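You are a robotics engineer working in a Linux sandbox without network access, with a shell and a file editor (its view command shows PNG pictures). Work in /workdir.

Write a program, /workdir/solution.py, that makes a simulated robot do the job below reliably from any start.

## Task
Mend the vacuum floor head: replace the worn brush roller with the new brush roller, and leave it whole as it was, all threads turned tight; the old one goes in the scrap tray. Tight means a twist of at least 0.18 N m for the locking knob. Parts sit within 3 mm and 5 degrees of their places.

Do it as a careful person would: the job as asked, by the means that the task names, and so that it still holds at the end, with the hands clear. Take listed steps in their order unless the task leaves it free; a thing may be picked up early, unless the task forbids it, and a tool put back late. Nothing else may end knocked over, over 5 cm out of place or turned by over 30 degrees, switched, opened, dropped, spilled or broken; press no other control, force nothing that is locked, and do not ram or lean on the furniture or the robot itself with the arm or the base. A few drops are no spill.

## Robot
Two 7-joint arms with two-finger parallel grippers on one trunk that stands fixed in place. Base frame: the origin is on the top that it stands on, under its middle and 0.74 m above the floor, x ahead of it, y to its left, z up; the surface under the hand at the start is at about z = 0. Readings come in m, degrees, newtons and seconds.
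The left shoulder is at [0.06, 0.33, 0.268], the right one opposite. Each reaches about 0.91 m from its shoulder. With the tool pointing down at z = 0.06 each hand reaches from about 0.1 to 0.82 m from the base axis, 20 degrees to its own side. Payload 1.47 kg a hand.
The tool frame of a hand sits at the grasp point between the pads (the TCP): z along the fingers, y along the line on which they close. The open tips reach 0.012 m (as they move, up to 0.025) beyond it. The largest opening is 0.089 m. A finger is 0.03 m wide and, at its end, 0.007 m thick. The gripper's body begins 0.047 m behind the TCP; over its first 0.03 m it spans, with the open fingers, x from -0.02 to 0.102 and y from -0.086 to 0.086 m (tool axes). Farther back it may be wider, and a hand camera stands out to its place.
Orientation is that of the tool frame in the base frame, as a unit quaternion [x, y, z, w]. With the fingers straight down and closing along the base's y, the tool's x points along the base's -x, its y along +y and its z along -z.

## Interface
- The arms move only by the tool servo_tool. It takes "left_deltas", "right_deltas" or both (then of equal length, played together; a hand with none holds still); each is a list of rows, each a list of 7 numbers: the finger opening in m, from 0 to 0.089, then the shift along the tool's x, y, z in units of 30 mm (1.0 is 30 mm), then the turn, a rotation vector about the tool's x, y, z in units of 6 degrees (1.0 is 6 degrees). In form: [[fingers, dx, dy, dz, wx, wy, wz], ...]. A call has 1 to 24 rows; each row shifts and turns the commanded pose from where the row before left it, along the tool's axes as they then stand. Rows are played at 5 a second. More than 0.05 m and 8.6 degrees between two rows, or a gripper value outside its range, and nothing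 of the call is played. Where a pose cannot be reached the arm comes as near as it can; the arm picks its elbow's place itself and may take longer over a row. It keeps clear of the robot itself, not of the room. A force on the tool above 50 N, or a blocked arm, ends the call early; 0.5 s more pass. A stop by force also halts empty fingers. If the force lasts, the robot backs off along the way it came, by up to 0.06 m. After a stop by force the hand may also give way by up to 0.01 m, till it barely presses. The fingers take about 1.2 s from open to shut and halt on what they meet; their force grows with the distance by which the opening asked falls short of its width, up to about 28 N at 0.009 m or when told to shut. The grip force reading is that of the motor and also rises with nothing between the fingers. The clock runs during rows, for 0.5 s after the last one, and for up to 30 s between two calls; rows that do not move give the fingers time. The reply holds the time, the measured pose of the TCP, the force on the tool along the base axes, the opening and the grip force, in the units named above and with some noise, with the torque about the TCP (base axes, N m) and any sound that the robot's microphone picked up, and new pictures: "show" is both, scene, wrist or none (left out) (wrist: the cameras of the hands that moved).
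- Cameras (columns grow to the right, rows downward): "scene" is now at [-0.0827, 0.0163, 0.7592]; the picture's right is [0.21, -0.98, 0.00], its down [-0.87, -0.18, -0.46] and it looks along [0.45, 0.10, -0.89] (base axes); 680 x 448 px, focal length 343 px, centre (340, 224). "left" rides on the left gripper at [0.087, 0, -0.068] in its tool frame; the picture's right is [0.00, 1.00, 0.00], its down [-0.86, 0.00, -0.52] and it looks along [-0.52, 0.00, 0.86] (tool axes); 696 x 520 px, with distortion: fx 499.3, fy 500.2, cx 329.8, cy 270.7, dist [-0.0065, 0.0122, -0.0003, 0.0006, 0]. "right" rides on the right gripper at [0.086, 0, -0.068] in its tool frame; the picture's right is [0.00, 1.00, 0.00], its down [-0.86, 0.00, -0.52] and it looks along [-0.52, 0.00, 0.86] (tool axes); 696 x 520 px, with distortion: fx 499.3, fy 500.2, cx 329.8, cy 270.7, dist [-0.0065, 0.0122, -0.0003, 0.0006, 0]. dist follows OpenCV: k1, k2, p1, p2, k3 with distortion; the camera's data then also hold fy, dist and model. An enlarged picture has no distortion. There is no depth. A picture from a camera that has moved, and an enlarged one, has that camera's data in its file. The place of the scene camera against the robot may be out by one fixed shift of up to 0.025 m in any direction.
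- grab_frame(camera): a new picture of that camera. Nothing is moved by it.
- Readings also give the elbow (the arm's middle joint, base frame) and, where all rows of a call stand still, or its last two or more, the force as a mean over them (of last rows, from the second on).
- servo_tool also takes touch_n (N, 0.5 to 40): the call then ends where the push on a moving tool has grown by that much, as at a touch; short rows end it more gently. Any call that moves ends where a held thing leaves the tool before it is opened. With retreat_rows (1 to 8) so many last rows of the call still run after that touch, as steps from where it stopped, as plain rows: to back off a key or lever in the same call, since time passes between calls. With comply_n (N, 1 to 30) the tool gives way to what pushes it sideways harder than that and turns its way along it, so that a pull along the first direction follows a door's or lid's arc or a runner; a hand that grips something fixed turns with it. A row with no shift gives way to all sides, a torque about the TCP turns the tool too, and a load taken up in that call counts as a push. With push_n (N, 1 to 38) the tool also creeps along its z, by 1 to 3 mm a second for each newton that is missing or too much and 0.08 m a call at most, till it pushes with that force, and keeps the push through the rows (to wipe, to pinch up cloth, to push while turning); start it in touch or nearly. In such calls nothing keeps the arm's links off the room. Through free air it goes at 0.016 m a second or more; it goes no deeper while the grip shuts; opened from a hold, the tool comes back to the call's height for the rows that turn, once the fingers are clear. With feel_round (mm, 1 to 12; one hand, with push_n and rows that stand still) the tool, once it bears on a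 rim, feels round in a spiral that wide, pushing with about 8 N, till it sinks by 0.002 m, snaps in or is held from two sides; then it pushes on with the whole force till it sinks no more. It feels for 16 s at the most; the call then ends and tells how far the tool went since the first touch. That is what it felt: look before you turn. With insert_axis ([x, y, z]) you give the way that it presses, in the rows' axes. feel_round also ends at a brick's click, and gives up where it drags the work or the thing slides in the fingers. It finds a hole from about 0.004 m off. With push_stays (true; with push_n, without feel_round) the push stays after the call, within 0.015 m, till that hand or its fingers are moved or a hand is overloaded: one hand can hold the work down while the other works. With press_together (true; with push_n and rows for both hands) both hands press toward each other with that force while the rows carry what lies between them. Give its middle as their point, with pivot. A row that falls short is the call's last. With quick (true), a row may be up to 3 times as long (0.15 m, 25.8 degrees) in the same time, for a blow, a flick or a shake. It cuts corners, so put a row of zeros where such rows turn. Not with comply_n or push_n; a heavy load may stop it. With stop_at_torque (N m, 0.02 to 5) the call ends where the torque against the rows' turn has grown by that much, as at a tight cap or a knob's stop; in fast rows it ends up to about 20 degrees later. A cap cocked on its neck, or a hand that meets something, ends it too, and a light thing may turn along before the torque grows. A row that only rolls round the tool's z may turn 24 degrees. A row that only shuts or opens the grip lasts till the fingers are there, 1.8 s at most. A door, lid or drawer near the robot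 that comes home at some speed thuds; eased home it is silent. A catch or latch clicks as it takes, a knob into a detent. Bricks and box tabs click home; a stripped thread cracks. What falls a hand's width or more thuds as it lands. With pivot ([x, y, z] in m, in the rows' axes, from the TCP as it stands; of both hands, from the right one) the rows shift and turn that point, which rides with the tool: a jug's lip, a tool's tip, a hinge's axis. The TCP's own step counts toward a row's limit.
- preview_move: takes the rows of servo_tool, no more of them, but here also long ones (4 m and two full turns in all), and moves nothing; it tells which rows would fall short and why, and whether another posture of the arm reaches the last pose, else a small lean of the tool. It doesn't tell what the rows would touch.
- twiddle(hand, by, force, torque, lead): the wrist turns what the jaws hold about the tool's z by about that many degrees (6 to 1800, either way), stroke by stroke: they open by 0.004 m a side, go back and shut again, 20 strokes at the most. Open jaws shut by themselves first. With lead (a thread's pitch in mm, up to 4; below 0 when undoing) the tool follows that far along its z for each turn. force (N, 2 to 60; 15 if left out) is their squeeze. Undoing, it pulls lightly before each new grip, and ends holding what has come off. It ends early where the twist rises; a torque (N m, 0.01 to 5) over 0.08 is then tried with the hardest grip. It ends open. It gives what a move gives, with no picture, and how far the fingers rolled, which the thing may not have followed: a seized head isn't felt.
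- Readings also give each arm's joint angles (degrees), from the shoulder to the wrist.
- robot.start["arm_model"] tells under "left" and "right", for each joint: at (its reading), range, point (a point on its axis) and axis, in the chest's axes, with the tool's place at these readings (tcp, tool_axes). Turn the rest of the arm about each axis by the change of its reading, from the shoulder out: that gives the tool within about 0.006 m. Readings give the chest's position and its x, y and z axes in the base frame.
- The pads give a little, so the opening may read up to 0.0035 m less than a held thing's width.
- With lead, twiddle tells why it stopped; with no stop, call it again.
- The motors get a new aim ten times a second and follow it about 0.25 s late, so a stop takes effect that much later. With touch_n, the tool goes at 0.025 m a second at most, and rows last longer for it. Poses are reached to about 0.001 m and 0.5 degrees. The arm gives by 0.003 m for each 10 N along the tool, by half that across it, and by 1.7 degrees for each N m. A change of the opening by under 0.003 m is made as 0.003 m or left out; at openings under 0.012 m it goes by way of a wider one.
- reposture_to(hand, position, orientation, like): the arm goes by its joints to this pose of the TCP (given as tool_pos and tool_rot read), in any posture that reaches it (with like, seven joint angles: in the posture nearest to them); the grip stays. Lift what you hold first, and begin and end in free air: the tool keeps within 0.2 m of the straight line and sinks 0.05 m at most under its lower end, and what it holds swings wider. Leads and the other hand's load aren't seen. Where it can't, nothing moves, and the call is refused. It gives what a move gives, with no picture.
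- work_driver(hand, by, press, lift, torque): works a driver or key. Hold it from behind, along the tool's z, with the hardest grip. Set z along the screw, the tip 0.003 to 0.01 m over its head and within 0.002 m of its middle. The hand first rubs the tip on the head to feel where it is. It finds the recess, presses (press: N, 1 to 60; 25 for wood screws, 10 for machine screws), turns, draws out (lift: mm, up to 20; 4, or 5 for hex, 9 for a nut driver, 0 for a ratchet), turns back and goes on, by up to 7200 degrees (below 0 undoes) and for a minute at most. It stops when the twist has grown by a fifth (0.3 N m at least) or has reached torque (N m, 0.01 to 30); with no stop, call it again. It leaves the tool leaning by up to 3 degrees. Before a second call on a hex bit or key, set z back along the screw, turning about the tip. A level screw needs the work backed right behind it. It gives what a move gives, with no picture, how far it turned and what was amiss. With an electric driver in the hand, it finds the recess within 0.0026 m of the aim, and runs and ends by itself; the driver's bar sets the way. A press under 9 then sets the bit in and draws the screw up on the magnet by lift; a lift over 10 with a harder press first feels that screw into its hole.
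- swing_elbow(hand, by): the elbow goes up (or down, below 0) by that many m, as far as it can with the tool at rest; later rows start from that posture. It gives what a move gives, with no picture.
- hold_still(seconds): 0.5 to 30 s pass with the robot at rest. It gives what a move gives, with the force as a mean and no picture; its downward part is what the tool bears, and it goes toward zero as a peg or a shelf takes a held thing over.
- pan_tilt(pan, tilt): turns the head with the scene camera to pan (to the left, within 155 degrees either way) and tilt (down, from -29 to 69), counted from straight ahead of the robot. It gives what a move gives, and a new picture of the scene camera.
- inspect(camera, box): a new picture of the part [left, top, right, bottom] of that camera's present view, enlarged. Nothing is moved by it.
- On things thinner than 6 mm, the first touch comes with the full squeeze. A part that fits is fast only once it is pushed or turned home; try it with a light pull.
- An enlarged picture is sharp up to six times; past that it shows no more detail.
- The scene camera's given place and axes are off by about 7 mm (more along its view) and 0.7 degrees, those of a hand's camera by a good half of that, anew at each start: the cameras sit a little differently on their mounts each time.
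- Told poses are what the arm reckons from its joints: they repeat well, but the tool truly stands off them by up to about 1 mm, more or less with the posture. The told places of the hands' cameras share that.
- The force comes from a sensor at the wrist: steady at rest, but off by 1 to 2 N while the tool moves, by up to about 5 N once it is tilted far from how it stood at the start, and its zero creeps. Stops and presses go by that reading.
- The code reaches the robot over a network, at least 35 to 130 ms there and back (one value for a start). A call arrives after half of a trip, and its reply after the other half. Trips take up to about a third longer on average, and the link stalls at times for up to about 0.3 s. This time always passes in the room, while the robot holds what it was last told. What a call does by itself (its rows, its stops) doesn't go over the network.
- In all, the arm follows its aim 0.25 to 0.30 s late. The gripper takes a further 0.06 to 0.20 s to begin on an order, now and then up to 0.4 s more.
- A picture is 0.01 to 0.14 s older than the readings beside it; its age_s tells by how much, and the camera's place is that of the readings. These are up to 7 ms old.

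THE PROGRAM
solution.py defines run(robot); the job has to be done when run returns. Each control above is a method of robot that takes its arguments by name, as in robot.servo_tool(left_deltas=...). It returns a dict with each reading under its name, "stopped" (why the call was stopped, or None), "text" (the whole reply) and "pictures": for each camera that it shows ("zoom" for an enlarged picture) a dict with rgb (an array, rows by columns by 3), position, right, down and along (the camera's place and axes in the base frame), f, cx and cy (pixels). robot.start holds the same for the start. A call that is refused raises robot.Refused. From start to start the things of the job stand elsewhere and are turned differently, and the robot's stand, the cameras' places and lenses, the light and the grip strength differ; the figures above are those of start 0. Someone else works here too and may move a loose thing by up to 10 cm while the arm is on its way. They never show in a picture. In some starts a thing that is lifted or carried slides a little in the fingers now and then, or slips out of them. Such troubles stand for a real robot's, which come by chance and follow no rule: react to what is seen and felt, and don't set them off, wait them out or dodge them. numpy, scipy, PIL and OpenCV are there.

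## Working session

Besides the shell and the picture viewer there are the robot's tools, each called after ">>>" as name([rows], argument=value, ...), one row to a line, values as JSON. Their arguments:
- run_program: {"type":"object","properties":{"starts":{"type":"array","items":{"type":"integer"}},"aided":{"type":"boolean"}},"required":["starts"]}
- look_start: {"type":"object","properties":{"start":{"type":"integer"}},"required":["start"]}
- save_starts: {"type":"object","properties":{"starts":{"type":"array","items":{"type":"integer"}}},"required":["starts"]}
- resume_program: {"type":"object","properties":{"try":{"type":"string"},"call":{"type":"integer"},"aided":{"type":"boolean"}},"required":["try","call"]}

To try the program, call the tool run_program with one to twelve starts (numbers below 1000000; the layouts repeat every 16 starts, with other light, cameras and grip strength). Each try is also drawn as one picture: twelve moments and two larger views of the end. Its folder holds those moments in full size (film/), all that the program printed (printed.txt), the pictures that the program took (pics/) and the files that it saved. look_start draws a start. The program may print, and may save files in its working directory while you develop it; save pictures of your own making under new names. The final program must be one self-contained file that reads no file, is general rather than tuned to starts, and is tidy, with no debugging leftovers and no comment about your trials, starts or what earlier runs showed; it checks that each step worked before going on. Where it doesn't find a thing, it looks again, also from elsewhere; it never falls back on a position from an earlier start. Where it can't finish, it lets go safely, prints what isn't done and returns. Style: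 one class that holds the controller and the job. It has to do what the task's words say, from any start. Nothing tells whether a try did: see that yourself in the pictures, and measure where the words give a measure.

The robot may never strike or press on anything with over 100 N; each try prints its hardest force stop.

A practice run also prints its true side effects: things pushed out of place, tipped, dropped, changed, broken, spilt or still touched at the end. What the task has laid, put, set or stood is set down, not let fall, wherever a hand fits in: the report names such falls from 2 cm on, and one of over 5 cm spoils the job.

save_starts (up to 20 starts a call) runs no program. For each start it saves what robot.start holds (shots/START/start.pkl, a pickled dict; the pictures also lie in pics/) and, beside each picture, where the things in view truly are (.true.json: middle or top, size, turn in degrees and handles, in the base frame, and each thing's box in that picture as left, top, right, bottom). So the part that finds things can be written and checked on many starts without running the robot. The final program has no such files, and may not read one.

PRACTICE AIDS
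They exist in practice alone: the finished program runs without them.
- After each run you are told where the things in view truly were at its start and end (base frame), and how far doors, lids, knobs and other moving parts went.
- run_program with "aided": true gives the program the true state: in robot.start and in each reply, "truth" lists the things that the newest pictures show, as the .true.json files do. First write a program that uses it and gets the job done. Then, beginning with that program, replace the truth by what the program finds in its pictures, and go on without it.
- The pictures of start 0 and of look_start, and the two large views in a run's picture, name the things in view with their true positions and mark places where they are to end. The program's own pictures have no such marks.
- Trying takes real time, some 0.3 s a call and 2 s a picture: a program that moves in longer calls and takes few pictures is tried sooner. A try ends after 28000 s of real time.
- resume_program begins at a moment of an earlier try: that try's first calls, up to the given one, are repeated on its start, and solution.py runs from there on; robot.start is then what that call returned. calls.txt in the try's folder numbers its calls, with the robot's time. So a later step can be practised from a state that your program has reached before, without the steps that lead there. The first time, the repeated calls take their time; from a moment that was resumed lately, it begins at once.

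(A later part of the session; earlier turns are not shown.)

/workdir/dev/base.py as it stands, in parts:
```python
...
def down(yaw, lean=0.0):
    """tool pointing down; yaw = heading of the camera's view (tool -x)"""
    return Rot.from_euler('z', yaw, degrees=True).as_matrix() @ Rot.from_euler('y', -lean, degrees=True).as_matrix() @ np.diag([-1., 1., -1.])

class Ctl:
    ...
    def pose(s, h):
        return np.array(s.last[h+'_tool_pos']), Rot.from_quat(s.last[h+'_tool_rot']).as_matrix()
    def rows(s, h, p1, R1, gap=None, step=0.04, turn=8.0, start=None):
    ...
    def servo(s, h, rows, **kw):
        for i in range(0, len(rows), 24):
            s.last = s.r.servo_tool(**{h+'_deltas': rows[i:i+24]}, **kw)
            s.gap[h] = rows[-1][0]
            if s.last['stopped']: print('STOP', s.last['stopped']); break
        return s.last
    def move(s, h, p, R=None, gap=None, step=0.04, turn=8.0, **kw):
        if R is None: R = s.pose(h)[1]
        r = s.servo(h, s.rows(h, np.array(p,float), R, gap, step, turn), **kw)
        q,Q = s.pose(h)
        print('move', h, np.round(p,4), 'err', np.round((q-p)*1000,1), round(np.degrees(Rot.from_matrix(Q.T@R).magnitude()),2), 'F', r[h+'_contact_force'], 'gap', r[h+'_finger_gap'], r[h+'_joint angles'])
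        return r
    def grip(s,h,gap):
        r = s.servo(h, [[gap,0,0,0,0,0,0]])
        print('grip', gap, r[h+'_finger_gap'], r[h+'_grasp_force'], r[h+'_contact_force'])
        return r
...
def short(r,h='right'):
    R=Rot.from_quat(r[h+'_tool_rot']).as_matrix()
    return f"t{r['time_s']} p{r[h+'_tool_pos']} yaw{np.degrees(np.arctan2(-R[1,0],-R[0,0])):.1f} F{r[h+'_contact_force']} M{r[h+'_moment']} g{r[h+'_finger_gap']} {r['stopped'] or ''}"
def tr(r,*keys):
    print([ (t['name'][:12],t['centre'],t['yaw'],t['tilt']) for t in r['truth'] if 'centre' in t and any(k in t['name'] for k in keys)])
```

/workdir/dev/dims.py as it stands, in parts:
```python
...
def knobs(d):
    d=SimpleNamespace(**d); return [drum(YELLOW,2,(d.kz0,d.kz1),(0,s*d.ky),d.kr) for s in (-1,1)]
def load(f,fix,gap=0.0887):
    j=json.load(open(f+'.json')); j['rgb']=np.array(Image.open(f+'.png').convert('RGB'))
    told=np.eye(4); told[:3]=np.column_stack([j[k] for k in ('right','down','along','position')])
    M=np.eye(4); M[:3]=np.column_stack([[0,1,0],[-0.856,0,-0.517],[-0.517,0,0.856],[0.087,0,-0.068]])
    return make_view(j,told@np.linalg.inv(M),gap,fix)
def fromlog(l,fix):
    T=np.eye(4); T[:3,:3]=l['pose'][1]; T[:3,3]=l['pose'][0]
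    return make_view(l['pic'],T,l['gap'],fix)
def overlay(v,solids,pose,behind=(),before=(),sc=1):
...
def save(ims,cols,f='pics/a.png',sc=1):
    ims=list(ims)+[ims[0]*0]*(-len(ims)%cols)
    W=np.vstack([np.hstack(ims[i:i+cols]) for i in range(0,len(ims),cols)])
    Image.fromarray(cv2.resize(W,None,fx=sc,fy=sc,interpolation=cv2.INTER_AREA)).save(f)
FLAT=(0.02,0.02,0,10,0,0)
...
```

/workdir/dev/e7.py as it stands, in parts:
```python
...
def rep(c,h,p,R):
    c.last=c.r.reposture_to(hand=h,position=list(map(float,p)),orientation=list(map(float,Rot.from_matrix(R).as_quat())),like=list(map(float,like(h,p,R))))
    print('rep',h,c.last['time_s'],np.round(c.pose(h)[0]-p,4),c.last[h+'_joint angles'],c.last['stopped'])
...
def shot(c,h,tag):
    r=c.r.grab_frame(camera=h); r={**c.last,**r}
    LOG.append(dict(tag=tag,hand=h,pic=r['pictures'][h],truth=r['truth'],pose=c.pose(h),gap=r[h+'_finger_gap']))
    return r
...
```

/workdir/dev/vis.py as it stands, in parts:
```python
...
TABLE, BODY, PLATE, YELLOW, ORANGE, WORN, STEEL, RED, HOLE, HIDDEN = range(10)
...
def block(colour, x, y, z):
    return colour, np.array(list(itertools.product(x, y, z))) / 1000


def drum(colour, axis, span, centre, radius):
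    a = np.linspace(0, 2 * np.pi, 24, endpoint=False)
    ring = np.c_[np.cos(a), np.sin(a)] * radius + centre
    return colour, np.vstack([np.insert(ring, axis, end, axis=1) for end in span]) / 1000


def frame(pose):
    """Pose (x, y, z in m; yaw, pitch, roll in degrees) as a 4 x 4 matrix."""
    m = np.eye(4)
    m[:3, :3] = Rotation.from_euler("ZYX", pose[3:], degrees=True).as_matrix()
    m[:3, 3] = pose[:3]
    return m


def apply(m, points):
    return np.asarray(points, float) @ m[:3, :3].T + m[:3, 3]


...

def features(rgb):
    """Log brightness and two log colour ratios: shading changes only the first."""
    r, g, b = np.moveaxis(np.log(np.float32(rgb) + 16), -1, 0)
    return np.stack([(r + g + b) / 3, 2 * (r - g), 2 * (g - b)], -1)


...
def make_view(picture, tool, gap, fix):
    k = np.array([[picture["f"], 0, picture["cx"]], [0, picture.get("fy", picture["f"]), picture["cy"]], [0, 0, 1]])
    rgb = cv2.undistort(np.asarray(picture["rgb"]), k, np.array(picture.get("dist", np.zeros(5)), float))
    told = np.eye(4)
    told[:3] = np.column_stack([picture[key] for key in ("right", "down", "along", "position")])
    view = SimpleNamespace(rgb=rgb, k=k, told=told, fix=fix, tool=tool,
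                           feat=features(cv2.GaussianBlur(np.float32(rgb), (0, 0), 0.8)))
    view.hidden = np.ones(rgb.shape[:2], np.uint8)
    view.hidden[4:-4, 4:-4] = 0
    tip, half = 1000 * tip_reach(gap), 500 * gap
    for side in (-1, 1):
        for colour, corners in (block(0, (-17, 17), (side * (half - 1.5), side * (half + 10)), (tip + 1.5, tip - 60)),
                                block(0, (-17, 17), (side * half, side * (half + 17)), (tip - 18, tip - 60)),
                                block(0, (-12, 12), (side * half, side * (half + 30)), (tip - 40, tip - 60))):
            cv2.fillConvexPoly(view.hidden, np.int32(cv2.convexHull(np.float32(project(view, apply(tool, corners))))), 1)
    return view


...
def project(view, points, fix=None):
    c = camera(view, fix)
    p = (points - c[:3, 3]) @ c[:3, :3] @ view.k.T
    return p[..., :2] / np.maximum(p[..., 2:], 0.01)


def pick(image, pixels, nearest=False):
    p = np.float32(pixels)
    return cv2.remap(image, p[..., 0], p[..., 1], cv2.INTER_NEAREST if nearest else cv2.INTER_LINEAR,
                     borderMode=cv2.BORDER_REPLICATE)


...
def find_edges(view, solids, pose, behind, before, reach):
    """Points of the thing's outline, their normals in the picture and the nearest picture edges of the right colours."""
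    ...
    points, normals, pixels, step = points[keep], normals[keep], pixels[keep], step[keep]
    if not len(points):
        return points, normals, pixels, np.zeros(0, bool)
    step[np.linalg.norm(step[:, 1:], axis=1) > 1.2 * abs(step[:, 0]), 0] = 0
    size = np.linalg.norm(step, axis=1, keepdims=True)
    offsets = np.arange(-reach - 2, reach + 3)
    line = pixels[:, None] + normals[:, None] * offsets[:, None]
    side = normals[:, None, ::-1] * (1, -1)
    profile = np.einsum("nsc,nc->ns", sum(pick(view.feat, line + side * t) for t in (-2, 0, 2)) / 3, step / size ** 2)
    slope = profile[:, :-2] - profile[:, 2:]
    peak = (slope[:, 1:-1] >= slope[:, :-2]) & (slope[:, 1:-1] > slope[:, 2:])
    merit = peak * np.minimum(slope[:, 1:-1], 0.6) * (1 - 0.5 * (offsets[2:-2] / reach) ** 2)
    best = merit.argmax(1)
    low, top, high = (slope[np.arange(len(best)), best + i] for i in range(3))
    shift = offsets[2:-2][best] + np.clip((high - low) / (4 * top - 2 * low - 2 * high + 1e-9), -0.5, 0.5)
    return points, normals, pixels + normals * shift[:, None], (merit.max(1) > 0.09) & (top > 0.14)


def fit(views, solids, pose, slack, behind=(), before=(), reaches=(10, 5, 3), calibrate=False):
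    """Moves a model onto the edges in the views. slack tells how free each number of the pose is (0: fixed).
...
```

View /workdir/pics/a.png

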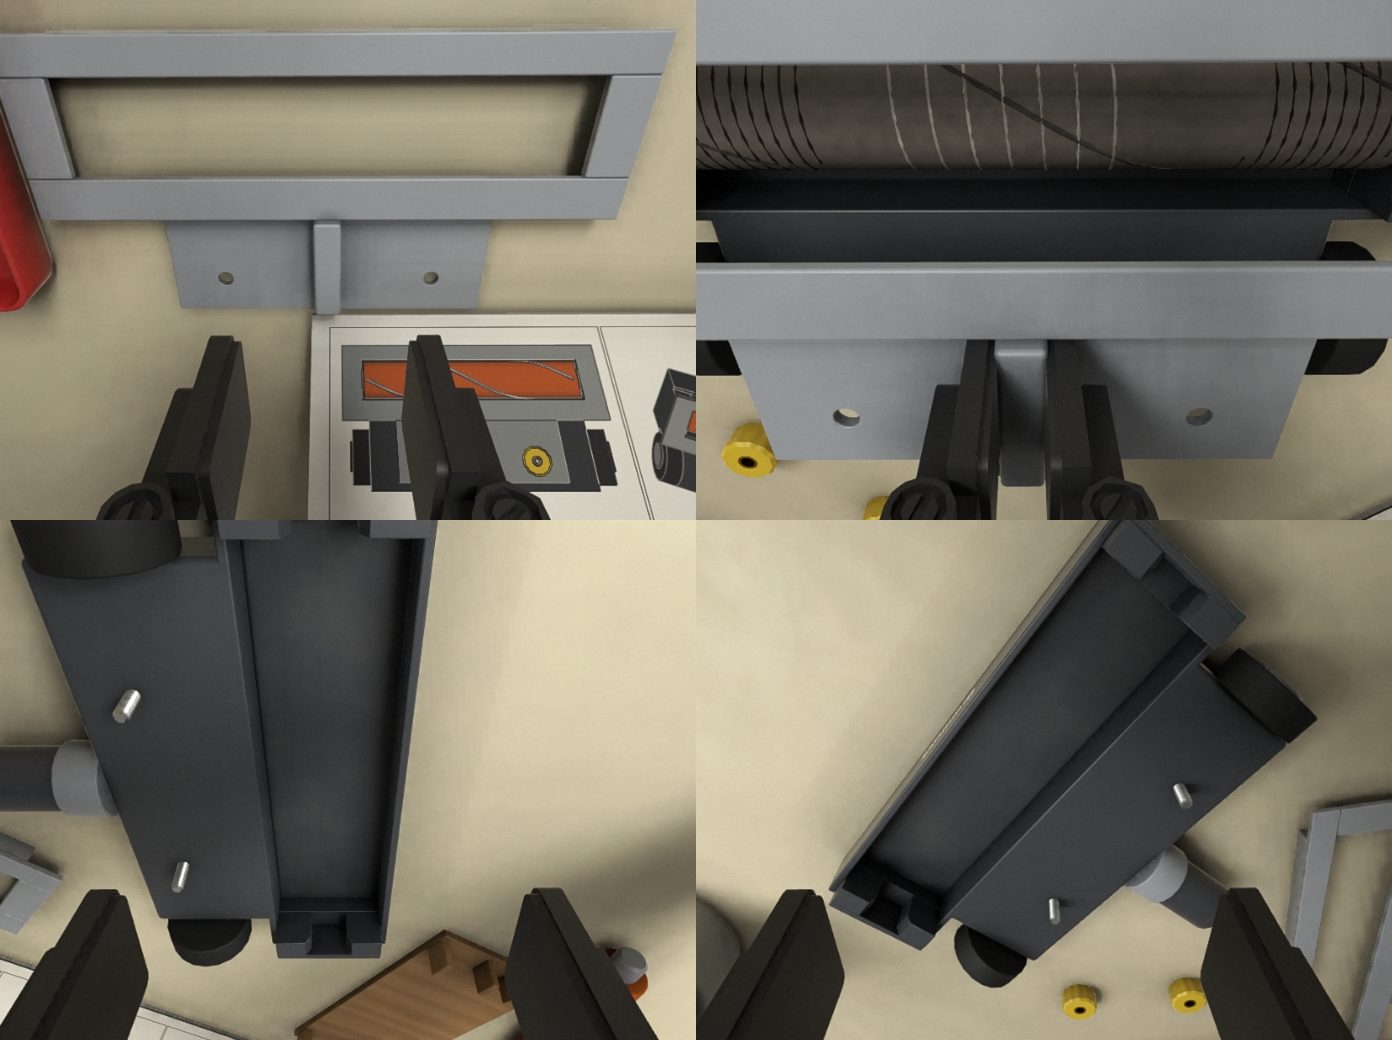

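```bash
cd /workdir && cat > dev/bundle.py <<'EOF'
import sys; sys.path.insert(0,'dev')
from dims import *
import vis
from scipy.sparse import lil_matrix
D=dict(tx0=-108,tx1=-42,ty=120,tz=42,ex0=-105,ex1=-45,ey=125,ez=42,ez0=1,tz0=1,dx=24,dy=100,dz=28,dz0=3,wx=-3,wr=24,wz=24,wy0=101,wy1=118,nx=85,nr=14,nz=20,cx=45,cr=17,
 fx0=-110,fx1=-37,fy=125,fz0=43,fz1=46,ix0=-96,ix1=-55.5,iy=106,bx=18,by=75,bz0=28.,bz1=32,kr=12.7,kz0=32,kz1=46,ky=50,lip=30,lx=-110,ly=100,sr=3,sz=42,hr=3.5,rl=105,rr=18,rx=-75,rz=26)
def body(d):
    d=SimpleNamespace(**d)
    return [block(BODY,(d.tx1,d.dx),(-d.dy,d.dy),(d.dz0,d.dz)),drum(BODY,0,(d.cx,d.nx),(0,d.nz),d.nr),drum(PLATE,0,(d.dx,d.cx),(0,d.nz),d.cr),block(BODY,(d.tx1,d.dx),(-d.dy,d.dy),(d.dz,)),
      drum(BODY,1,(d.wy0,d.wy1),(d.wx,d.wz),d.wr),drum(BODY,1,(-d.wy0,-d.wy1),(d.wx,d.wz),d.wr),
      block(BODY,(d.tx0,d.tx1),(-d.ty,d.ty),(d.tz0,d.tz)),block(BODY,(d.ex0,d.ex1),(-d.ey,d.ey),(d.ez0,d.ez))]
def plate(d):
    d=SimpleNamespace(**d); z=(d.fz0,d.fz1)
    return [block(PLATE,(d.fx1,d.bx),(-d.by,d.by),(d.bz0,d.bz1)),block(PLATE,(d.fx1-2,d.fx1),(-d.by,d.by),(d.bz0,d.fz1)),block(PLATE,(d.fx0,d.ix0),(-d.fy,d.fy),z),block(PLATE,(d.ix1,d.fx1),(-d.fy,d.fy),z),
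       block(PLATE,(d.fx0,d.fx1),(d.iy,d.fy),z),block(PLATE,(d.fx0,d.fx1),(-d.iy,-d.fy),z)]
def studs(d):
    d=SimpleNamespace(**d); return [drum(STEEL,2,(d.dz,d.sz),(0,s*d.ky),d.sr) for s in (-1,1)]
def holes(d):
    d=SimpleNamespace(**d); return [drum(HOLE,2,(d.bz1,),(0,s*d.ky),d.hr) for s in (-1,1)]
MODELS=dict(full=lambda d:body(d)+plate(d)+knobs(d),empty=lambda d:body(d)+studs(d),nok=lambda d:body(d)+plate(d))
def locate(C_solids,P):
    """for edge points P find (ia, ib, share) over concatenated corners"""
    out=[];C=np.vstack([c for _,c in C_solids]); A=[];B=[];o=0
    for _,c in C_solids:
        i,j=np.triu_indices(len(c),1); A+=list(i+o);B+=list(j+o);o+=len(c)
    A=np.array(A);B=np.array(B); e=C[B]-C[A]; L=(e*e).sum(1)+1e-18
    for p in P:
        t=np.clip(((p-C[A])*e).sum(1)/L,0,1); dd=np.linalg.norm(C[A]+e*t[:,None]-p,axis=1); k=dd.argmin(); out.append((A[k],B[k],t[k]))
    o=np.array(out); return o[:,0].astype(int),o[:,1].astype(int),o[:,2]
groups=[]  # (model, views, pose, fix)
for f in sorted(glob.glob('runs/01[01]_start*/log.pkl')):
    L=[l for l in pickle.load(open(f,'rb')) if l['tag']=='head']
    if len(L)<3: continue
    fix=np.zeros(6); V=[fromlog(l,fix) for l in L]
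    t=[t for t in L[0]['truth'] if t['name']=='sole plate'][0]; a=np.radians(t['yaw']+90)
    p=np.r_[np.array(t['centre'][:2])+0.046*np.array([np.cos(a),np.sin(a)]),0,t['yaw']+90,0,0]
    groups.append(SimpleNamespace(name=f.split('/')[1],model='full',V=V,pose=p.copy(),true=p,fix=fix))
fix=np.zeros(6)
p=np.array([0.3154,0.0494,0,-47,0,0])
groups.append(SimpleNamespace(name='0',model='full',V=[load(f'runs/003_start0/pics/{n}_right',fix) for n in ('004','005','007','008','009')],pose=p.copy(),true=p,fix=fix))
p=np.array([0.3147,0.0453,0,-48,0,0])
groups.append(SimpleNamespace(name='0e',model='empty',V=[load(f'runs/008_start0/pics/{n}_right',fix) for n in ('181','182','183','184','186')],pose=p.copy(),true=p,fix=fix))
FIXED={'ky','fy','fz1','kz1','bz1','dz','bz0','rl','rr','rx','rz','hr','lip','lx','ly'}
keys=[k for k in D if k not in FIXED]
fixes=[]; [fixes.append(g.fix) for g in groups if not any(g.fix is f for f in fixes)]
FS=np.array([0.004,0.004,0.006,0.5,0.5,0.5])
if __name__=='__main__':
    D00=dict(D)
    for g in groups:
        g.pose,s,n=fit(g.V,MODELS[g.model](D),g.pose,FLAT,reaches=(20,12,6,4),calibrate=g.model=='full')
    for it,reach in enumerate((8,8,6,6,4,3,3)):
        nd=len(keys); N=nd+3*len(groups)+6*len(fixes); H=np.zeros((N,N)); b=np.zeros(N); obs=[]
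        for gi,g in enumerate(groups):
            S=MODELS[g.model](D); C=np.vstack([c for _,c in S]); dC=[np.vstack([c for _,c in MODELS[g.model]({**D,k:D[k]+1})])-C for k in keys]
            fi=[i for i,f in enumerate(fixes) if f is g.fix][0]; tot=inl=0
            for v in g.V:
                P,Nn,Se,ok=find_edges(v,S,g.pose,(),(),reach); tot+=len(ok); P,Nn,Se=P[ok],Nn[ok],Se[ok]
                ia,ib,t=locate(S,P)
                res=lambda P,pose,fix:((project(v,apply(frame(pose),P),fix)-Se)*Nn).sum(1)
                r=res(P,g.pose,g.fix); J=np.zeros((len(r),N)); inl+=(abs(r)<1.5).sum()
                for k in range(nd): J[:,k]=(res(P+0.01*(dC[k][ia]*(1-t[:,None])+dC[k][ib]*t[:,None]),g.pose,g.fix)-r)/0.01
                for j,(k,e) in enumerate(((0,1e-5),(1,1e-5),(3,1e-3))): J[:,nd+3*gi+j]=(res(P,g.pose+e*np.eye(6)[k],g.fix)-r)/e
                for k in range(6): e=FS[k]*1e-3; J[:,nd+3*len(groups)+6*fi+k]=(res(P,g.pose,g.fix+e*np.eye(6)[k])-r)/e
                obs.append((J,r))
            g.share=inl/tot
        J=np.vstack([o[0] for o in obs]); r=np.concatenate([o[1] for o in obs])
        pw=np.r_[np.full(nd,1/1.0),np.tile([1,1,1e-3],len(groups)),np.tile(2/FS,len(fixes))]
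        p0=np.r_[[D[k]-D00[k] for k in keys],np.zeros(3*len(groups)),np.concatenate(fixes)]
        x=np.zeros(N)
        for _ in range(8):
            w=1/(1+((r+J@x)/(reach/4))**2); x=np.linalg.solve(J.T@(J*w[:,None])+np.diag(pw**2),-J.T@(w*r)-pw**2*p0)
        for k,d in zip(keys,x): D[k]+=d
        for gi,g in enumerate(groups): g.pose[[0,1,3]]+=x[nd+3*gi:nd+3*gi+3]
        for fi,f in enumerate(fixes): f+=x[nd+3*len(groups)+6*fi:][:6]
        print(it,np.mean([g.share for g in groups]).round(3),np.median(abs(r)).round(2))
    print({k:round(float(v),1) for k,v in D.items()})
    for g in groups: print(g.name,np.round((g.pose-g.true)[[0,1,3]]*[1000,1000,1],1),np.round(g.fix*[1000,1000,1000,1,1,1],1),round(g.share,2))
    pickle.dump((D,[(g.pose,g.fix) for g in groups]),open('dev/bundle.pkl','wb'))
    save([overlay(v,MODELS[g.model](D),g.pose) for g,i in ((groups[0],0),(groups[0],1),(groups[3],3),(groups[-2],3),(groups[-1],1),(groups[-1],3)) for v in [g.V[i]]],2)
EOF
time python3 dev/bundle.py
```

```text
0 0.609 1.02
1 0.771 0.61
2 0.779 0.53
3 0.781 0.5
4 0.782 0.49
5 0.784 0.44
6 0.779 0.41
{'tx0': -110.3, 'tx1': -44.7, 'ty': 127.5, 'tz': 37.6, 'ex0': -105.0, 'ex1': -45.2, 'ey': 126.6, 'ez': 39.2, 'ez0': 1.0, 'tz0': -1.8, 'dx': 24.7, 'dy': 100.4, 'dz': 28.0, 'dz0': 3.0, 'wx': -4.1, 'wr': 24.0, 'wz': 25.8, 'wy0': 102.1, 'wy1': 117.0, 'nx': 85.6, 'nr': 14.9, 'nz': 20.0, 'cx': 45.1, 'cr': 18.1, 'fx0': -110.6, 'fx1': -36.6, 'fy': 125.0, 'fz0': 40.5, 'fz1': 46.0, 'ix0': -96.5, 'ix1': -56.0, 'iy': 107.6, 'bx': 18.6, 'by': 76.3, 'bz0': 28.0, 'bz1': 32.0, 'kr': 12.9, 'kz0': 36.1, 'kz1': 46.0, 'ky': 50.0, 'lip': 30.0, 'lx': -110.0, 'ly': 100.0, 'sr': 2.3, 'sz': 45.2, 'hr': 3.5, 'rl': 105.0, 'rr': 18.0, 'rx': -75.0, 'rz': 26.0}
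010_start2 [ 0.7 -0.7  0.1] [ 2.7  3.2 -2.2 -0.6 -0.5  0.3] 0.79
010_start4 [ 0.3 -0.2 -0.2] [ 2.6  0.5 -4.3 -0.1 -0.1  0.2] 0.77
011_start1 [0.3 0.2 0.6] [-4.6  3.1 -7.5 -0.3  0.  -0.1] 0.82
011_start10 [0.  0.9 0.7] [ 1.   0.1 -7.9 -0.4  0.3  0.1] 0.77
011_start11 [ 0.2  0.1 -0.4] [  0.6   0.8 -10.4  -0.1   0.5   0.4] 0.75
011_start12 [ 1.3 -0.7 -0.2] [ 2.1  0.3 -4.9 -0.2 -0.4 -0.2] 0.81
011_start13 [0.2 0.7 0.8] [-1.7  3.5 -4.  -0.8  0.4  0.6] 0.79
011_start15 [ 0.6 -0.2  0.1] [-3.7  0.3 -4.7 -0.2  0.   0.4] 0.8
011_start3 [ 0.2 -1.4 -0.1] [ 0.4  2.8 -9.5 -0.1 -0.2  0.2] 0.75
011_start5 [-0.3  1.   2. ] [-0.4  4.7 -6.8 -1.4  0.5  0.9] 0.67
011_start6 [0.3 0.3 0.5] [ 0.8 -0.8 -4.  -0.1  0.4  0.1] 0.84
011_start7 [ 0.2 -0.2  0. ] [ 1.7  3.3 -6.  -0.4  0.1 -0.3] 0.8
011_start8 [ 0.5  1.  -0.2] [ -4.2   5.8 -11.1   0.1   0.3  -0.1] 0.86
011_start9 [ 1.4 -1.1 -0.3] [-3.1  2.5 -6.9  0.2  0.1 -0.1] 0.78
0 [ 0.9 -0.4 -0.4] [ 2.2 -0.5 -9.6  0.4 -0.3 -0.1] 0.7
0e [ 1.4 -0.7 -0.3] [ 2.2 -0.5 -9.6  0.4 -0.3 -0.1] 0.77
real	1m54.355s
user	1m58.607s
sys	0m1.128s
```

View /workdir/pics/a.png

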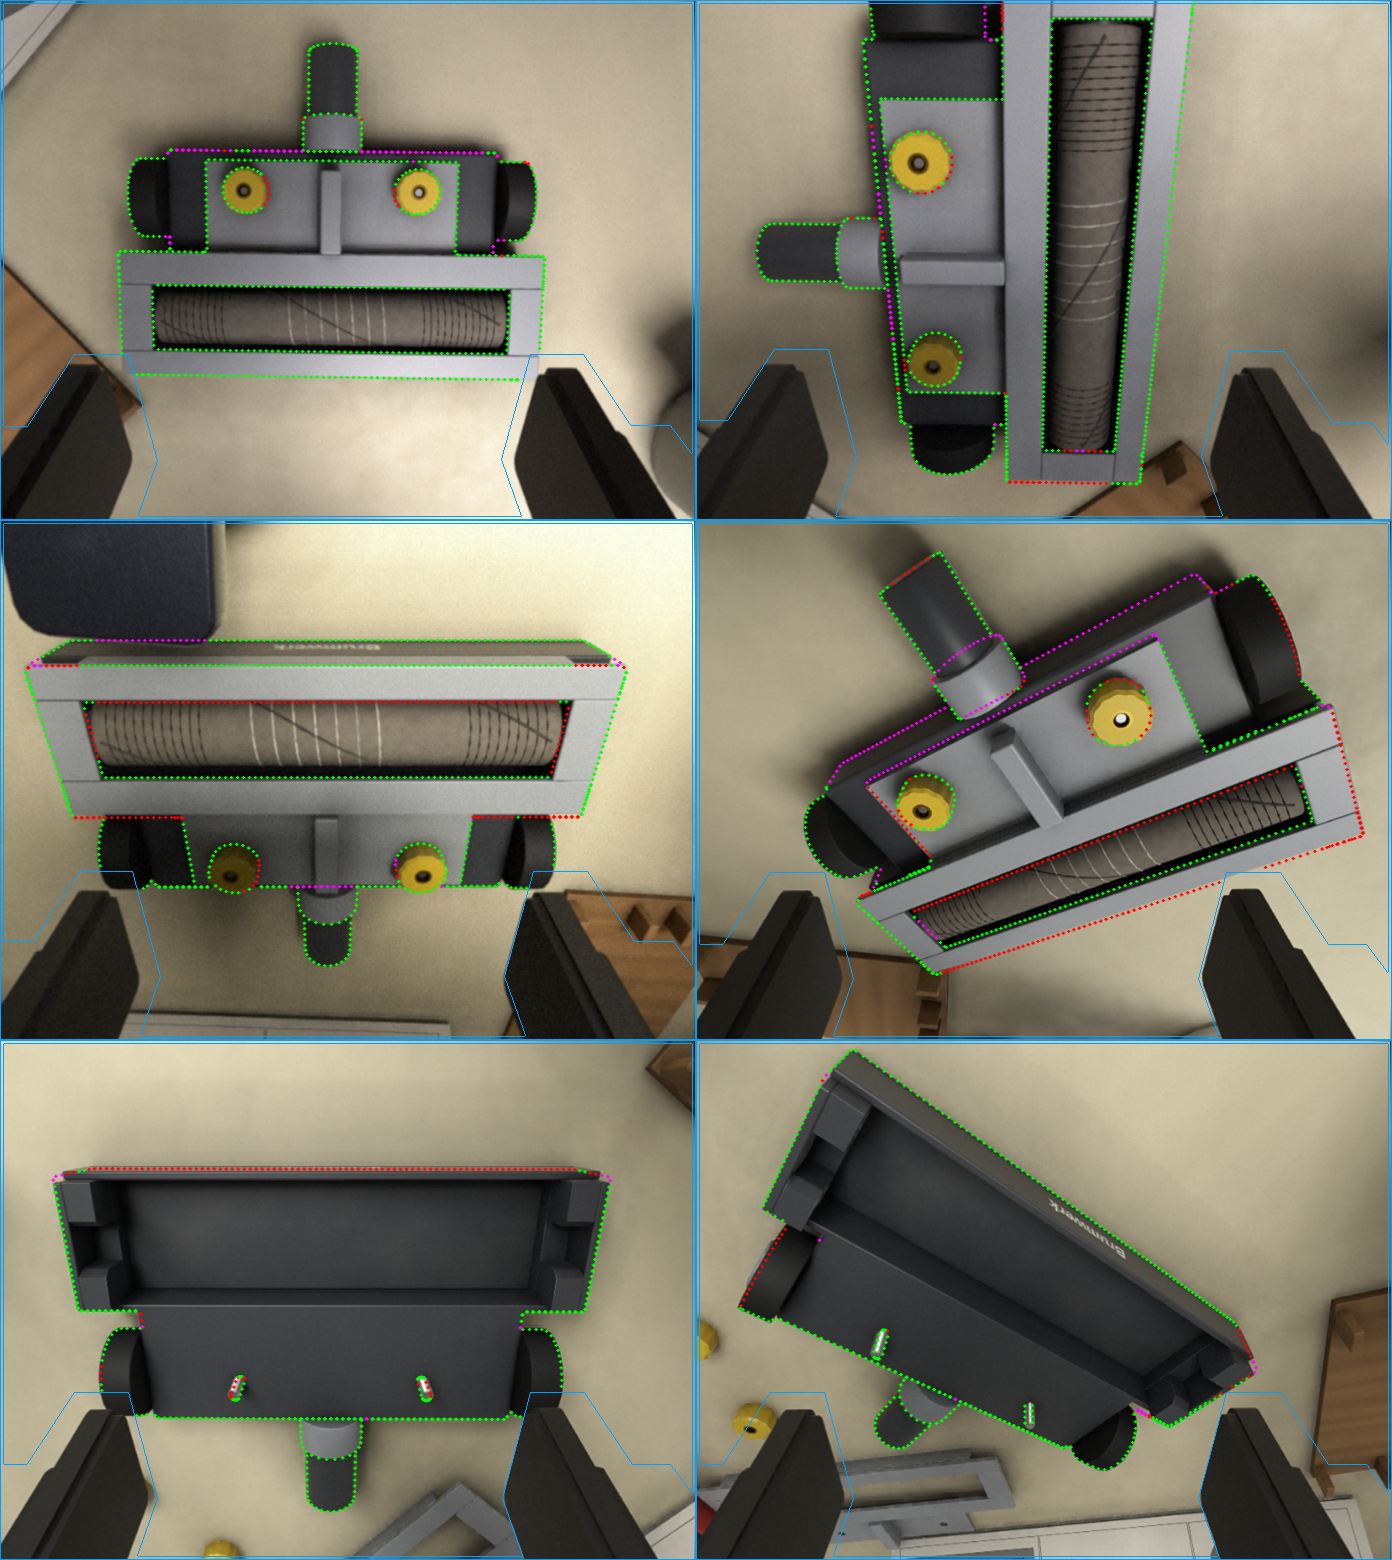

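```bash
cd /workdir && python3 - <<'EOF'
import re
s=open('dev/vis.py').read()
s=s.replace('''def features(rgb):
    """Log brightness and two log colour ratios: shading changes only the first."""
    r, g, b = np.moveaxis(np.log(np.float32(rgb) + 16), -1, 0)
    return np.stack([(r + g + b) / 3, 2 * (r - g), 2 * (g - b)], -1)
''','''MIX = np.float32([[1 / 3, 2, 0], [1 / 3, -2, 2], [1 / 3, 0, -2]])


def features(rgb):
    """Log brightness and two log colour ratios: shading changes only the first."""
    return np.log(np.float32(rgb) + 16) @ MIX
''')
s=s.replace("feat=features(cv2.GaussianBlur(np.float32(rgb), (0, 0), 0.8)))","smooth=cv2.GaussianBlur(np.float32(rgb), (0, 0), 0.8))")
s=s.replace('''    profile = np.einsum("nsc,nc->ns", sum(pick(view.feat, line + side * t) for t in (-2, 0, 2)) / 3, step / size ** 2)
''','''    seen = sum(pick(view.smooth, line + side * t) for t in (-2, 0, 2)) / 3 + 16
    profile = np.einsum("nsc,nc->ns", seen / seen.mean(1, keepdims=True) @ MIX, step / size ** 2)
''')
open('dev/vis.py','w').write(s)
s=open('dev/bundle.py').read()
s=s.replace("FIXED={'ky','fy',","FIXED={'ky',")
s=s.replace("x=np.linalg.solve(J.T@(J*w[:,None])+np.diag(pw**2),-J.T@(w*r)-pw**2*p0)","x=np.linalg.solve(J.T@(J*w[:,None])+np.diag(pw**2)+A.T@A,-J.T@(w*r)-pw**2*p0-A.T@A@p0)")
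s=s.replace("        x=np.zeros(N)\n","        x=np.zeros(N); A=np.zeros((1,N)); A[0,nd+3*len(groups)+2::6]=1/len(fixes)/0.00001\n")
s=s.replace("(8,8,6,6,4,3,3)","(8,6,6,4,3)")
open('dev/bundle.py','w').write(s)
EOF
python3 - <<'EOF'
import json,numpy as np
o=[]
for s in range(16):
    T=json.load(open(f'/workdir/shots/{s}/pics/000_scene.true.json'))['things']
    g=lambda n:[t for t in T if t['name']==n and 'centre' in t]
    k=g('locking knob')
    if len(k)<2: continue
    a,b=[np.array(t['centre'][:2]) for t in k]; m=(a+b)/2; y=np.radians(k[0]['yaw']+90); X=np.array([np.cos(y),np.sin(y)])
    o.append([np.linalg.norm(a-b)]+[(np.array(g(n)[0]['centre'][:2])-m)@X if g(n) else np.nan for n in ('vacuum floor head','sole plate','worn brush roller')])
print(np.nanmean(o,0)*1000,np.nanstd(o,0)*1000,len(o))
EOF
time python3 dev/bundle.py
```

```text
[100.07440647 -12.60336568 -45.96113983 -75.56736975] [0.41913024 0.25873949 0.31123664 0.28923803] 16
0 0.638 0.8
1 0.776 0.49
2 0.775 0.44
3 0.786 0.43
4 0.786 0.38
{'tx0': -107.5, 'tx1': -43.4, 'ty': 124.2, 'tz': 38.1, 'ex0': -106.6, 'ex1': -43.5, 'ey': 124.0, 'ez': 38.3, 'ez0': 1.0, 'tz0': -0.8, 'dx': 24.2, 'dy': 98.0, 'dz': 28.0, 'dz0': 2.6, 'wx': -3.9, 'wr': 23.6, 'wz': 25.5, 'wy0': 99.4, 'wy1': 114.5, 'nx': 83.6, 'nr': 14.6, 'nz': 20.3, 'cx': 44.0, 'cr': 17.4, 'fx0': -107.7, 'fx1': -35.9, 'fy': 121.5, 'fz0': 42.8, 'fz1': 46.0, 'ix0': -94.4, 'ix1': -54.2, 'iy': 104.9, 'bx': 18.1, 'by': 74.4, 'bz0': 28.0, 'bz1': 32.0, 'kr': 12.2, 'kz0': 33.4, 'kz1': 46.0, 'ky': 50.0, 'lip': 30.0, 'lx': -110.0, 'ly': 100.0, 'sr': 2.3, 'sz': 44.5, 'hr': 3.5, 'rl': 105.0, 'rr': 18.0, 'rx': -75.0, 'rz': 26.0}
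010_start2 [-0.1  0.1  0. ] [ 2.6  2.9  4.3 -0.5 -0.5  0.2] 0.79
010_start4 [-0.9  0.  -0.2] [ 2.4  0.3  2.3 -0.1 -0.1  0.2] 0.8
011_start1 [-0.9  0.3  0.5] [-4.3  2.7 -0.9 -0.2 -0.  -0.2] 0.8
011_start10 [-1.1  0.7  0.6] [ 1.   0.9 -1.  -0.3  0.3  0.2] 0.79
011_start11 [-0.7  0.8 -0.4] [ 0.5  0.6 -3.7 -0.2  0.5  0.4] 0.78
011_start12 [ 0.1 -0.4 -0.1] [ 1.9 -0.3  1.7 -0.3 -0.4 -0.3] 0.81
011_start13 [-0.7  1.4  0.8] [-1.7  4.1  2.5 -0.9  0.4  0.7] 0.81
011_start15 [-0.6 -0.4 -0. ] [-3.5  0.6  1.9 -0.1 -0.   0.4] 0.81
011_start3 [-0.8 -0.8 -0. ] [ 0.3  3.1 -2.6 -0.1 -0.2  0.3] 0.75
011_start5 [-1.5  0.7  1.5] [-0.4  5.5  0.  -0.8  0.5  1. ] 0.69
011_start6 [-0.8 -0.1  0.6] [ 0.7 -0.1  2.6 -0.2  0.4  0.3] 0.86
011_start7 [-1.  -0.3  0.1] [ 1.5  3.2  0.5 -0.5  0.1 -0.3] 0.82
011_start8 [-0.5  0.4 -0.3] [-3.8  4.4 -4.6  0.1  0.2 -0.3] 0.82
011_start9 [ 0.2 -0.6 -0.4] [-3.   1.8 -0.4  0.2  0.1 -0.2] 0.8
0 [0.6 0.2 0. ] [ 1.4 -1.2 -3.1 -0.  -0.1 -0.2] 0.68
0e [0.6 0.8 0.1] [ 1.4 -1.2 -3.1 -0.  -0.1 -0.2] 0.76
real	1m20.623s
user	1m24.182s
sys	0m0.840s
```

```bash
cd /workdir
cat > dev/model.py <<'EOF'
SIDES = (-1, 1)
SHELL = [block(BODY, (-44, 24.4), (-99, 99), (3, 28)), drum(BODY, 0, (44.3, 84.3), (0, 20.3), 14.7),
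         drum(PLATE, 0, (24.4, 44.3), (0, 20.3), 17.5), block(BODY, (-44, 24.4), (-99, 99), (28,)),
         *(drum(BODY, 1, (100 * s, 115.3 * s), (-4, 25.3), 23.8) for s in SIDES),
         block(BODY, (-108.3, -43.7), (-125, 125), (0, 38.5))]
STUDS = [drum(STEEL, 2, (28, 44.5), (0, 50 * s), 2.4) for s in SIDES]
SOLE = [block(PLATE, (-36, 18.2), (-75, 75), (28, 32)), block(PLATE, (-38, -36), (-75, 75), (28, 46)),
        block(PLATE, (-108.5, -95), (-122.4, 122.4), (43, 46)), block(PLATE, (-54.6, -36), (-122.4, 122.4), (43, 46)),
        *(block(PLATE, (-108.5, -36), (105.6 * s, 122.4 * s), (43, 46)) for s in SIDES)]
HOLES = [drum(HOLE, 2, (32,), (0, 50 * s), 3.4) for s in SIDES]
KNOB = [drum(YELLOW, 2, (0, 14), (0, 0), 12.4)]
KNOBS = [drum(YELLOW, 2, (32, 46), (0, 50 * s), 12.4) for s in SIDES]
EOF
cat > dev/e9.py <<'EOF'
FIX=np.array([0.0016,-0.001,-0.0049,0.1,-0.15,-0.17])
def get(r,name):
    return [t for t in r['truth'] if t['name']==name and 'centre' in t]
def view(c,h):
    r=shot(c,h,'x'); T=np.eye(4); T[:3,3],T[:3,:3]=c.pose(h)
    return make_view(r['pictures'][h],T,r[h+'_finger_gap'],FIX),r
def go(robot):
    c=Ctl(robot); h='right'
    FL=(0.02,0.02,0,10,0,0)
    H=np.array([0.3155,0.0442,0,-49,0,0]); V=[]
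    for dy,lean,d in ((0,0,0.2),(180,-10,0.2)):
        R=down(H[3]+dy,lean); p=apply(frame(H),[-0.03,0,0.03])-R@(np.array([0.087,0,-0.068])+np.array([-0.52,0,0.856])*d)
        rep(c,h,p,R); v,r=view(c,h); V.append(v); print('single',fit([v],SHELL+STUDS,H,FL))
    H,s,n=fit(V,SHELL+STUDS,H,FL); print('head',H,s,n); tr(r,'head')
    P=np.array([0.538,-0.085,-0.028,0,0,0])
    g=apply(frame(P),[-0.012,0,0.06])
    rep(c,h,g+[0,0,0.07],down(0)); v,r=view(c,h); P,s,n=fit([v],SOLE,P,FL); print('plate',P,s,n)
    g=apply(frame(P),[-0.012,0,0.06])
    c.move(h,g+[0,0,0.02],down(P[3]),gap=0.03); c.move(h,g,down(P[3]),touch_n=4); c.grip(h,0)
    c.move(h,g+[0,0,0.09],down(P[3]))
    g=apply(frame(H),[-0.012,0,0.06])
    c.move(h,g+[0,0,0.06],down(H[3])); v,r=view(c,h)
    c.move(h,g+[0,0,0.025],down(H[3])); v,r=view(c,h); robot.inspect(camera=h,box=[100,330,596,520])
    for dx,dy,da in ((0,0,0),(1,0,0),(2,0,0),(3,0,0),(-1,0,0),(-2,0,0),(-3,0,0),(0,1,0),(0,2,0),(0,-1,0),(0,-2,0),(0,0,1),(0,0,-1),(0,0,2),(0,0,0)):
        g=apply(frame(H),[-0.012+dx/1000,dy/1000,0.06])
        c.servo(h,c.rows(h,g+[0,0,0.02],down(H[3]+da)))
        r=c.servo(h,c.rows(h,g+[0,0,-0.004],down(H[3]+da),step=0.002),touch_n=4); print('TRY',dx,dy,da,np.round((c.pose(h)[0]-g)@frame(H)[:3,:3]*1000,1),short(r,h)[:110]); 
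        if (dx,dy,da) in ((0,0,0),(3,0,0),(-3,0,0),(0,2,0),(0,-2,0),(0,0,2)): r=shot(c,h,'x'); tr(r,'head','plate')
        c.servo(h,c.rows(h,c.pose(h)[0]+[0,0,0.02],c.pose(h)[1]))
EOF
cat > dev/mk.sh <<'EOF'
cat dev/base.py dev/vis.py dev/model.py > solution.py; sed -n '1,/^def go/p' dev/e7.py | head -n -1 >> solution.py; cat $1 >> solution.py; python3 -c "import solution"
EOF
sh dev/mk.sh dev/e9.py
```

```text
(no output)
```

>>> resume_program(try="runs/012_start0", call=181, aided=true)

```text
start 0: the program ran to its end; ended at 560 s after 67 calls; force stops 0; side effects: wj sole is still touched; picture: runs/013_start0/film.png
truly, at the start (base frame, m): vacuum floor head middle [0.306, 0.059, 0.024], turned -137.0 degrees; new brush roller middle [0.344, 0.428, 0.018], turned -146.0 degrees; sole plate middle [0.284, 0.083, 0.037], turned -137.0 degrees; locking knob middle [0.352, 0.084, 0.039], turned -137.0 degrees; locking knob middle [0.278, 0.016, 0.039], turned -137.0 degrees; worn brush roller middle [0.264, 0.105, 0.026], turned -137.0 degrees; scrap tray top [0.4, -0.26, 0.004], turned -90.0 degrees; brush rest middle [0.412, 0.333, 0.013], turned -84.0 degrees; scrap tray middle [0.4, -0.26, 0.015], turned -90.0 degrees; motor filters box middle [0.43, 0.64, 0.07], turned -78.0 degrees; leaflet middle [0.655, 0.117, 0.133], turned -90.0 degrees; wheel wax tin lid middle [0.41, -0.42, 0.027], turned -90.0 degrees; wheel wax tin middle [0.41, -0.42, 0.013], turned -90.0 degrees
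truly, at the end (base frame, m): vacuum floor head middle [0.306, 0.056, 0.024], turned -138.0 degrees; new brush roller middle [0.338, 0.444, 0.018], turned -146.0 degrees; sole plate middle [0.284, 0.08, 0.074], turned -138.0 degrees; locking knob middle [0.359, -0.119, 0.007], turned -36.0 degrees; locking knob middle [0.278, -0.113, 0.007], turned 10.0 degrees; worn brush roller middle [0.4, -0.253, 0.022], turned 180.0 degrees; scrap tray top [0.4, -0.26, 0.004], turned -90.0 degrees; motor filters box middle [0.43, 0.64, 0.07], turned -78.0 degrees; brush rest middle [0.412, 0.333, 0.013], turned -83.0 degrees; scrap tray middle [0.4, -0.26, 0.015], turned -90.0 degrees; leaflet middle [0.655, 0.117, 0.133], turned -90.0 degrees
```

```bash
cd /workdir && cut -c1-200 runs/013_start0/log.txt | grep -v ^STOP; sed -n '148,186p' runs/013_start0/calls.txt | tr '\n' ';'; echo; sed -n '148,186p' runs/012_start0/calls.txt | tr '\n' ';'; ls runs/013_start0/pics | tr '\n' ' '
```

```text
rep right 480.5 [-0.0006  0.0003 -0.0003] [58.0, 6.6, 3.4, 125.7, -0.7, 47.7, -69.3] None
single (array([ 3.15499187e-01,  4.59693069e-02,  0.00000000e+00, -4.80420170e+01,
        0.00000000e+00,  0.00000000e+00]), 0.6577777777777778, 450)
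rep right 485.2 [ 0.0001  0.0003 -0.0002] [67.3, 8.1, -4.1, 123.0, -11.0, 53.2, 119.2] None
single (array([ 3.15368111e-01,  4.55272963e-02,  0.00000000e+00, -4.79779889e+01,
        0.00000000e+00,  0.00000000e+00]), 0.5359628770301624, 431)
head [ 3.15385066e-01  4.57350803e-02  0.00000000e+00 -4.79889651e+01
  0.00000000e+00  0.00000000e+00] 0.565415244596132 879
[('vacuum floor', [0.306, 0.055, 0.024], -138.0, 0)]
rep right 491.5 [0.     0.0005 0.0002] [11.5, 20.5, 17.4, 113.4, -8.3, 47.3, -146.6] None
plate [ 0.53844708 -0.08541895 -0.028       0.18892947  0.          0.        ] 0.6445993031358885 287
move right [ 0.5264 -0.0855  0.052 ] err [-0.  -0.6 -0.3] 0.14 F [0.0, -0.1, 0.2] gap 0.03 [12.0, 25.9, 16.3, 115.0, -10.8, 40.5, -145.1]
move right [ 0.5264 -0.0855  0.032 ] err [ 0.1  0.3 -0.1] 0.18 F [-0.1, 0.2, 0.1] gap 0.03 [12.5, 28.5, 15.7, 115.0, -11.9, 38.1, -144.3]
grip 0 0.012 27.8 [-0.2, -0.2, 0.1]
move right [ 0.5264 -0.0855  0.122 ] err [-0.4  0.5  0.1] 0.14 F [-0.1, -0.1, -0.2] gap 0.012 [10.0, 18.7, 19.0, 112.5, -7.7, 50.1, -147.0]
move right [0.3074 0.0547 0.12  ] err [-0.4 -0.6 -1.1] 0.42 F [-0.2, 0.2, -0.2] gap 0.012 [30.7, 7.2, 27.0, 128.5, -4.9, 45.4, -71.1]
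move right [0.3074 0.0547 0.085 ] err [-0.2  0.1  0.2] 0.27 F [0.2, 0.0, -1.1] gap 0.012 [31.1, 11.3, 26.3, 130.4, -7.6, 39.4, -69.4]
TRY 0 0 0 [-0.   0.3 -0.3] t505.2 p[0.3076, 0.0549, 0.0597] yaw-47.8 F[-0.2, 0.0, 0.4] M[-0.08, -0.02, -0.01] g0.012 stopped in row 12 (r
[('vacuum floor', [0.307, 0.055, 0.024], -138.0, 0), ('sole plate', [0.285, 0.08, 0.037], -138.0, 0)]
TRY 1 0 0 [-0.1  0.5 15.3] t508.9 p[0.3083, 0.0543, 0.0753] yaw-47.9 F[-0.8, 0.3, -0.1] M[-0.02, -0.05, 0.0] g0.012 stopped in row 5 (rig
TRY 2 0 0 [-0.3  0.3 15.3] t512.3 p[0.3087, 0.0536, 0.0753] yaw-47.9 F[-0.1, 0.3, 0.9] M[-0.05, -0.02, 0.0] g0.012 stopped in row 5 (righ
TRY 3 0 0 [-0.1  0.1 15.4] t515.8 p[0.3094, 0.0526, 0.0754] yaw-47.9 F[-0.2, 0.2, 0.2] M[0.0, -0.1, 0.0] g0.012 stopped in row 5 (right h
[('vacuum floor', [0.307, 0.054, 0.024], -138.0, 0), ('sole plate', [0.287, 0.077, 0.053], -138.0, 1)]
TRY -1 0 0 [ 0.5  0.7 -0.4] t520.9 p[0.3075, 0.0555, 0.0596] yaw-47.9 F[-0.3, 0.0, 1.3] M[-0.13, -0.02, 0.0] g0.012 stopped in row 12 (rig
TRY -2 0 0 [ 0.2  1.  -0.4] t526.2 p[0.3069, 0.0567, 0.0596] yaw-47.9 F[-0.3, 0.0, 1.1] M[-0.01, 0.08, 0.02] g0.012 stopped in row 13 (rig
TRY -3 0 0 [ 0.3  0.7 -0.4] t531.4 p[0.3061, 0.0571, 0.0596] yaw-47.9 F[0.1, -0.1, 0.3] M[0.12, -0.07, -0.03] g0.012 stopped in row 13 (ri
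[('vacuum floor', [0.306, 0.056, 0.024], -138.0, 0), ('sole plate', [0.283, 0.082, 0.037], -138.0, 0)]
TRY 0 1 0 [-0.8  0.6 15.7] t535.0 p[0.308, 0.0563, 0.0757] yaw-48.3 F[-0.4, -0.1, 0.5] M[-0.01, -0.09, -0.01] g0.012 stopped in row 5 (ri
TRY 0 2 0 [ 0.   1.1 15.7] t538.4 p[0.3097, 0.0567, 0.0757] yaw-47.9 F[-0.5, -0.1, 0.7] M[0.01, -0.09, 0.0] g0.012 stopped in row 5 (righ
[('vacuum floor', [0.306, 0.056, 0.024], -138.0, 0), ('sole plate', [0.287, 0.082, 0.053], -138.0, 0)]
TRY 0 -1 0 [-0.   1.1 15.8] t542.0 p[0.3074, 0.0547, 0.0758] yaw-48.1 F[0.0, -0.3, 0.1] M[0.02, -0.05, -0.01] g0.012 stopped in row 5 (rig
TRY 0 -2 0 [ 0.3  1.2 15.6] t545.4 p[0.3069, 0.0539, 0.0756] yaw-48.1 F[-0.1, -0.3, 0.6] M[0.04, -0.05, 0.0] g0.012 stopped in row 5 (righ
[('vacuum floor', [0.306, 0.056, 0.024], -138.0, 0), ('sole plate', [0.284, 0.079, 0.053], -138.0, 0)]
TRY 0 0 1 [ 0.6  0.2 15.7] t548.9 p[0.3079, 0.0544, 0.0757] yaw-46.9 F[-0.1, 0.0, 0.5] M[-0.1, -0.01, 0.0] g0.012 stopped in row 5 (right
TRY 0 0 -1 [ 0.4  0.9 15.5] t552.2 p[0.3083, 0.0549, 0.0755] yaw-49.2 F[-0.5, -0.3, 0.9] M[0.0, -0.11, -0.01] g0.012 stopped in row 5 (rig
TRY 0 0 2 [-0.6  0.2 16. ] t555.6 p[0.3071, 0.0552, 0.076] yaw-45.9 F[0.0, 0.2, 0.3] M[-0.04, -0.04, 0.0] g0.012 stopped in row 4 (right 
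[('vacuum floor', [0.306, 0.056, 0.024], -138.0, 0), ('sole plate', [0.283, 0.079, 0.053], -136.0, 0)]
TRY 0 0 0 [-0.3  0.8 15.8] t559.1 p[0.3077, 0.0554, 0.0758] yaw-47.9 F[-0.3, 0.0, 1.0] M[-0.03, -0.11, -0.01] g0.012 stopped in row 5 (ri
[('vacuum floor', [0.306, 0.056, 0.024], -138.0, 0), ('sole plate', [0.285, 0.08, 0.053], -138.0, 0)]
148 433.5 s servo_tool;149 436.6 s servo_tool;150 438.7 s servo_tool;151 441.8 s servo_tool;152 443.7 s reposture_to;153 447.8 s reposture_to;154 449.1 s servo_tool;155 451.0 s servo_tool;156 452.9 s servo_tool;157 454.1 s servo_tool;158 454.8 s servo_tool;159 454.9 s grab_frame;160 456.0 s servo_tool;161 458.2 s servo_tool;162 458.3 s grab_frame;163 459.2 s servo_tool;164 461.8 s servo_tool;165 462.0 s grab_frame;166 462.9 s servo_tool;167 465.6 s servo_tool;168 465.7 s grab_frame;169 466.7 s servo_tool;170 468.2 s servo_tool;171 468.3 s grab_frame;172 469.2 s servo_tool;173 470.7 s servo_tool;174 470.9 s grab_frame;175 471.8 s servo_tool;176 473.2 s servo_tool;177 473.4 s grab_frame;178 475.1 s servo_tool;179 476.4 s servo_tool;180 476.5 s grab_frame;181 477.9 s reposture_to;182 480.5 s reposture_to;183 480.6 s grab_frame;184 485.2 s reposture_to;185 485.4 s grab_frame;186 491.5 s reposture_to;
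148 433.5 s servo_tool;149 436.6 s servo_tool;150 438.7 s servo_tool;151 441.8 s servo_tool;152 443.7 s reposture_to;153 447.8 s reposture_to;154 449.1 s servo_tool;155 451.0 s servo_tool;156 452.9 s servo_tool;157 454.1 s servo_tool;158 457.4 s servo_tool;159 457.6 s grab_frame;160 459.5 s servo_tool;161 462.1 s servo_tool;162 462.2 s grab_frame;163 463.1 s servo_tool;164 465.8 s servo_tool;165 465.9 s grab_frame;166 466.8 s servo_tool;167 468.4 s servo_tool;168 468.5 s grab_frame;169 469.4 s servo_tool;170 470.9 s servo_tool;171 471.1 s grab_frame;172 471.9 s servo_tool;173 473.5 s servo_tool;174 473.7 s grab_frame;175 474.6 s servo_tool;176 477.2 s servo_tool;177 477.3 s grab_frame;178 478.6 s servo_tool;179 479.9 s servo_tool;180 480.1 s grab_frame;181 482.4 s reposture_to;224_right.json 224_right.png 226_right.json 226_right.png 229_right.json 229_right.png 235_right.json 235_right.png 237_right.json 237_right.png 238_zoom.json 238_zoom.png 241_right.json 241_right.png 251_right.json 251_right.png 262_right.json 262_right.png 269_right.json 269_right.png 277_right.json 277_right.png 287_right.json 287_right.png 291_right.json 291_right.png 
```

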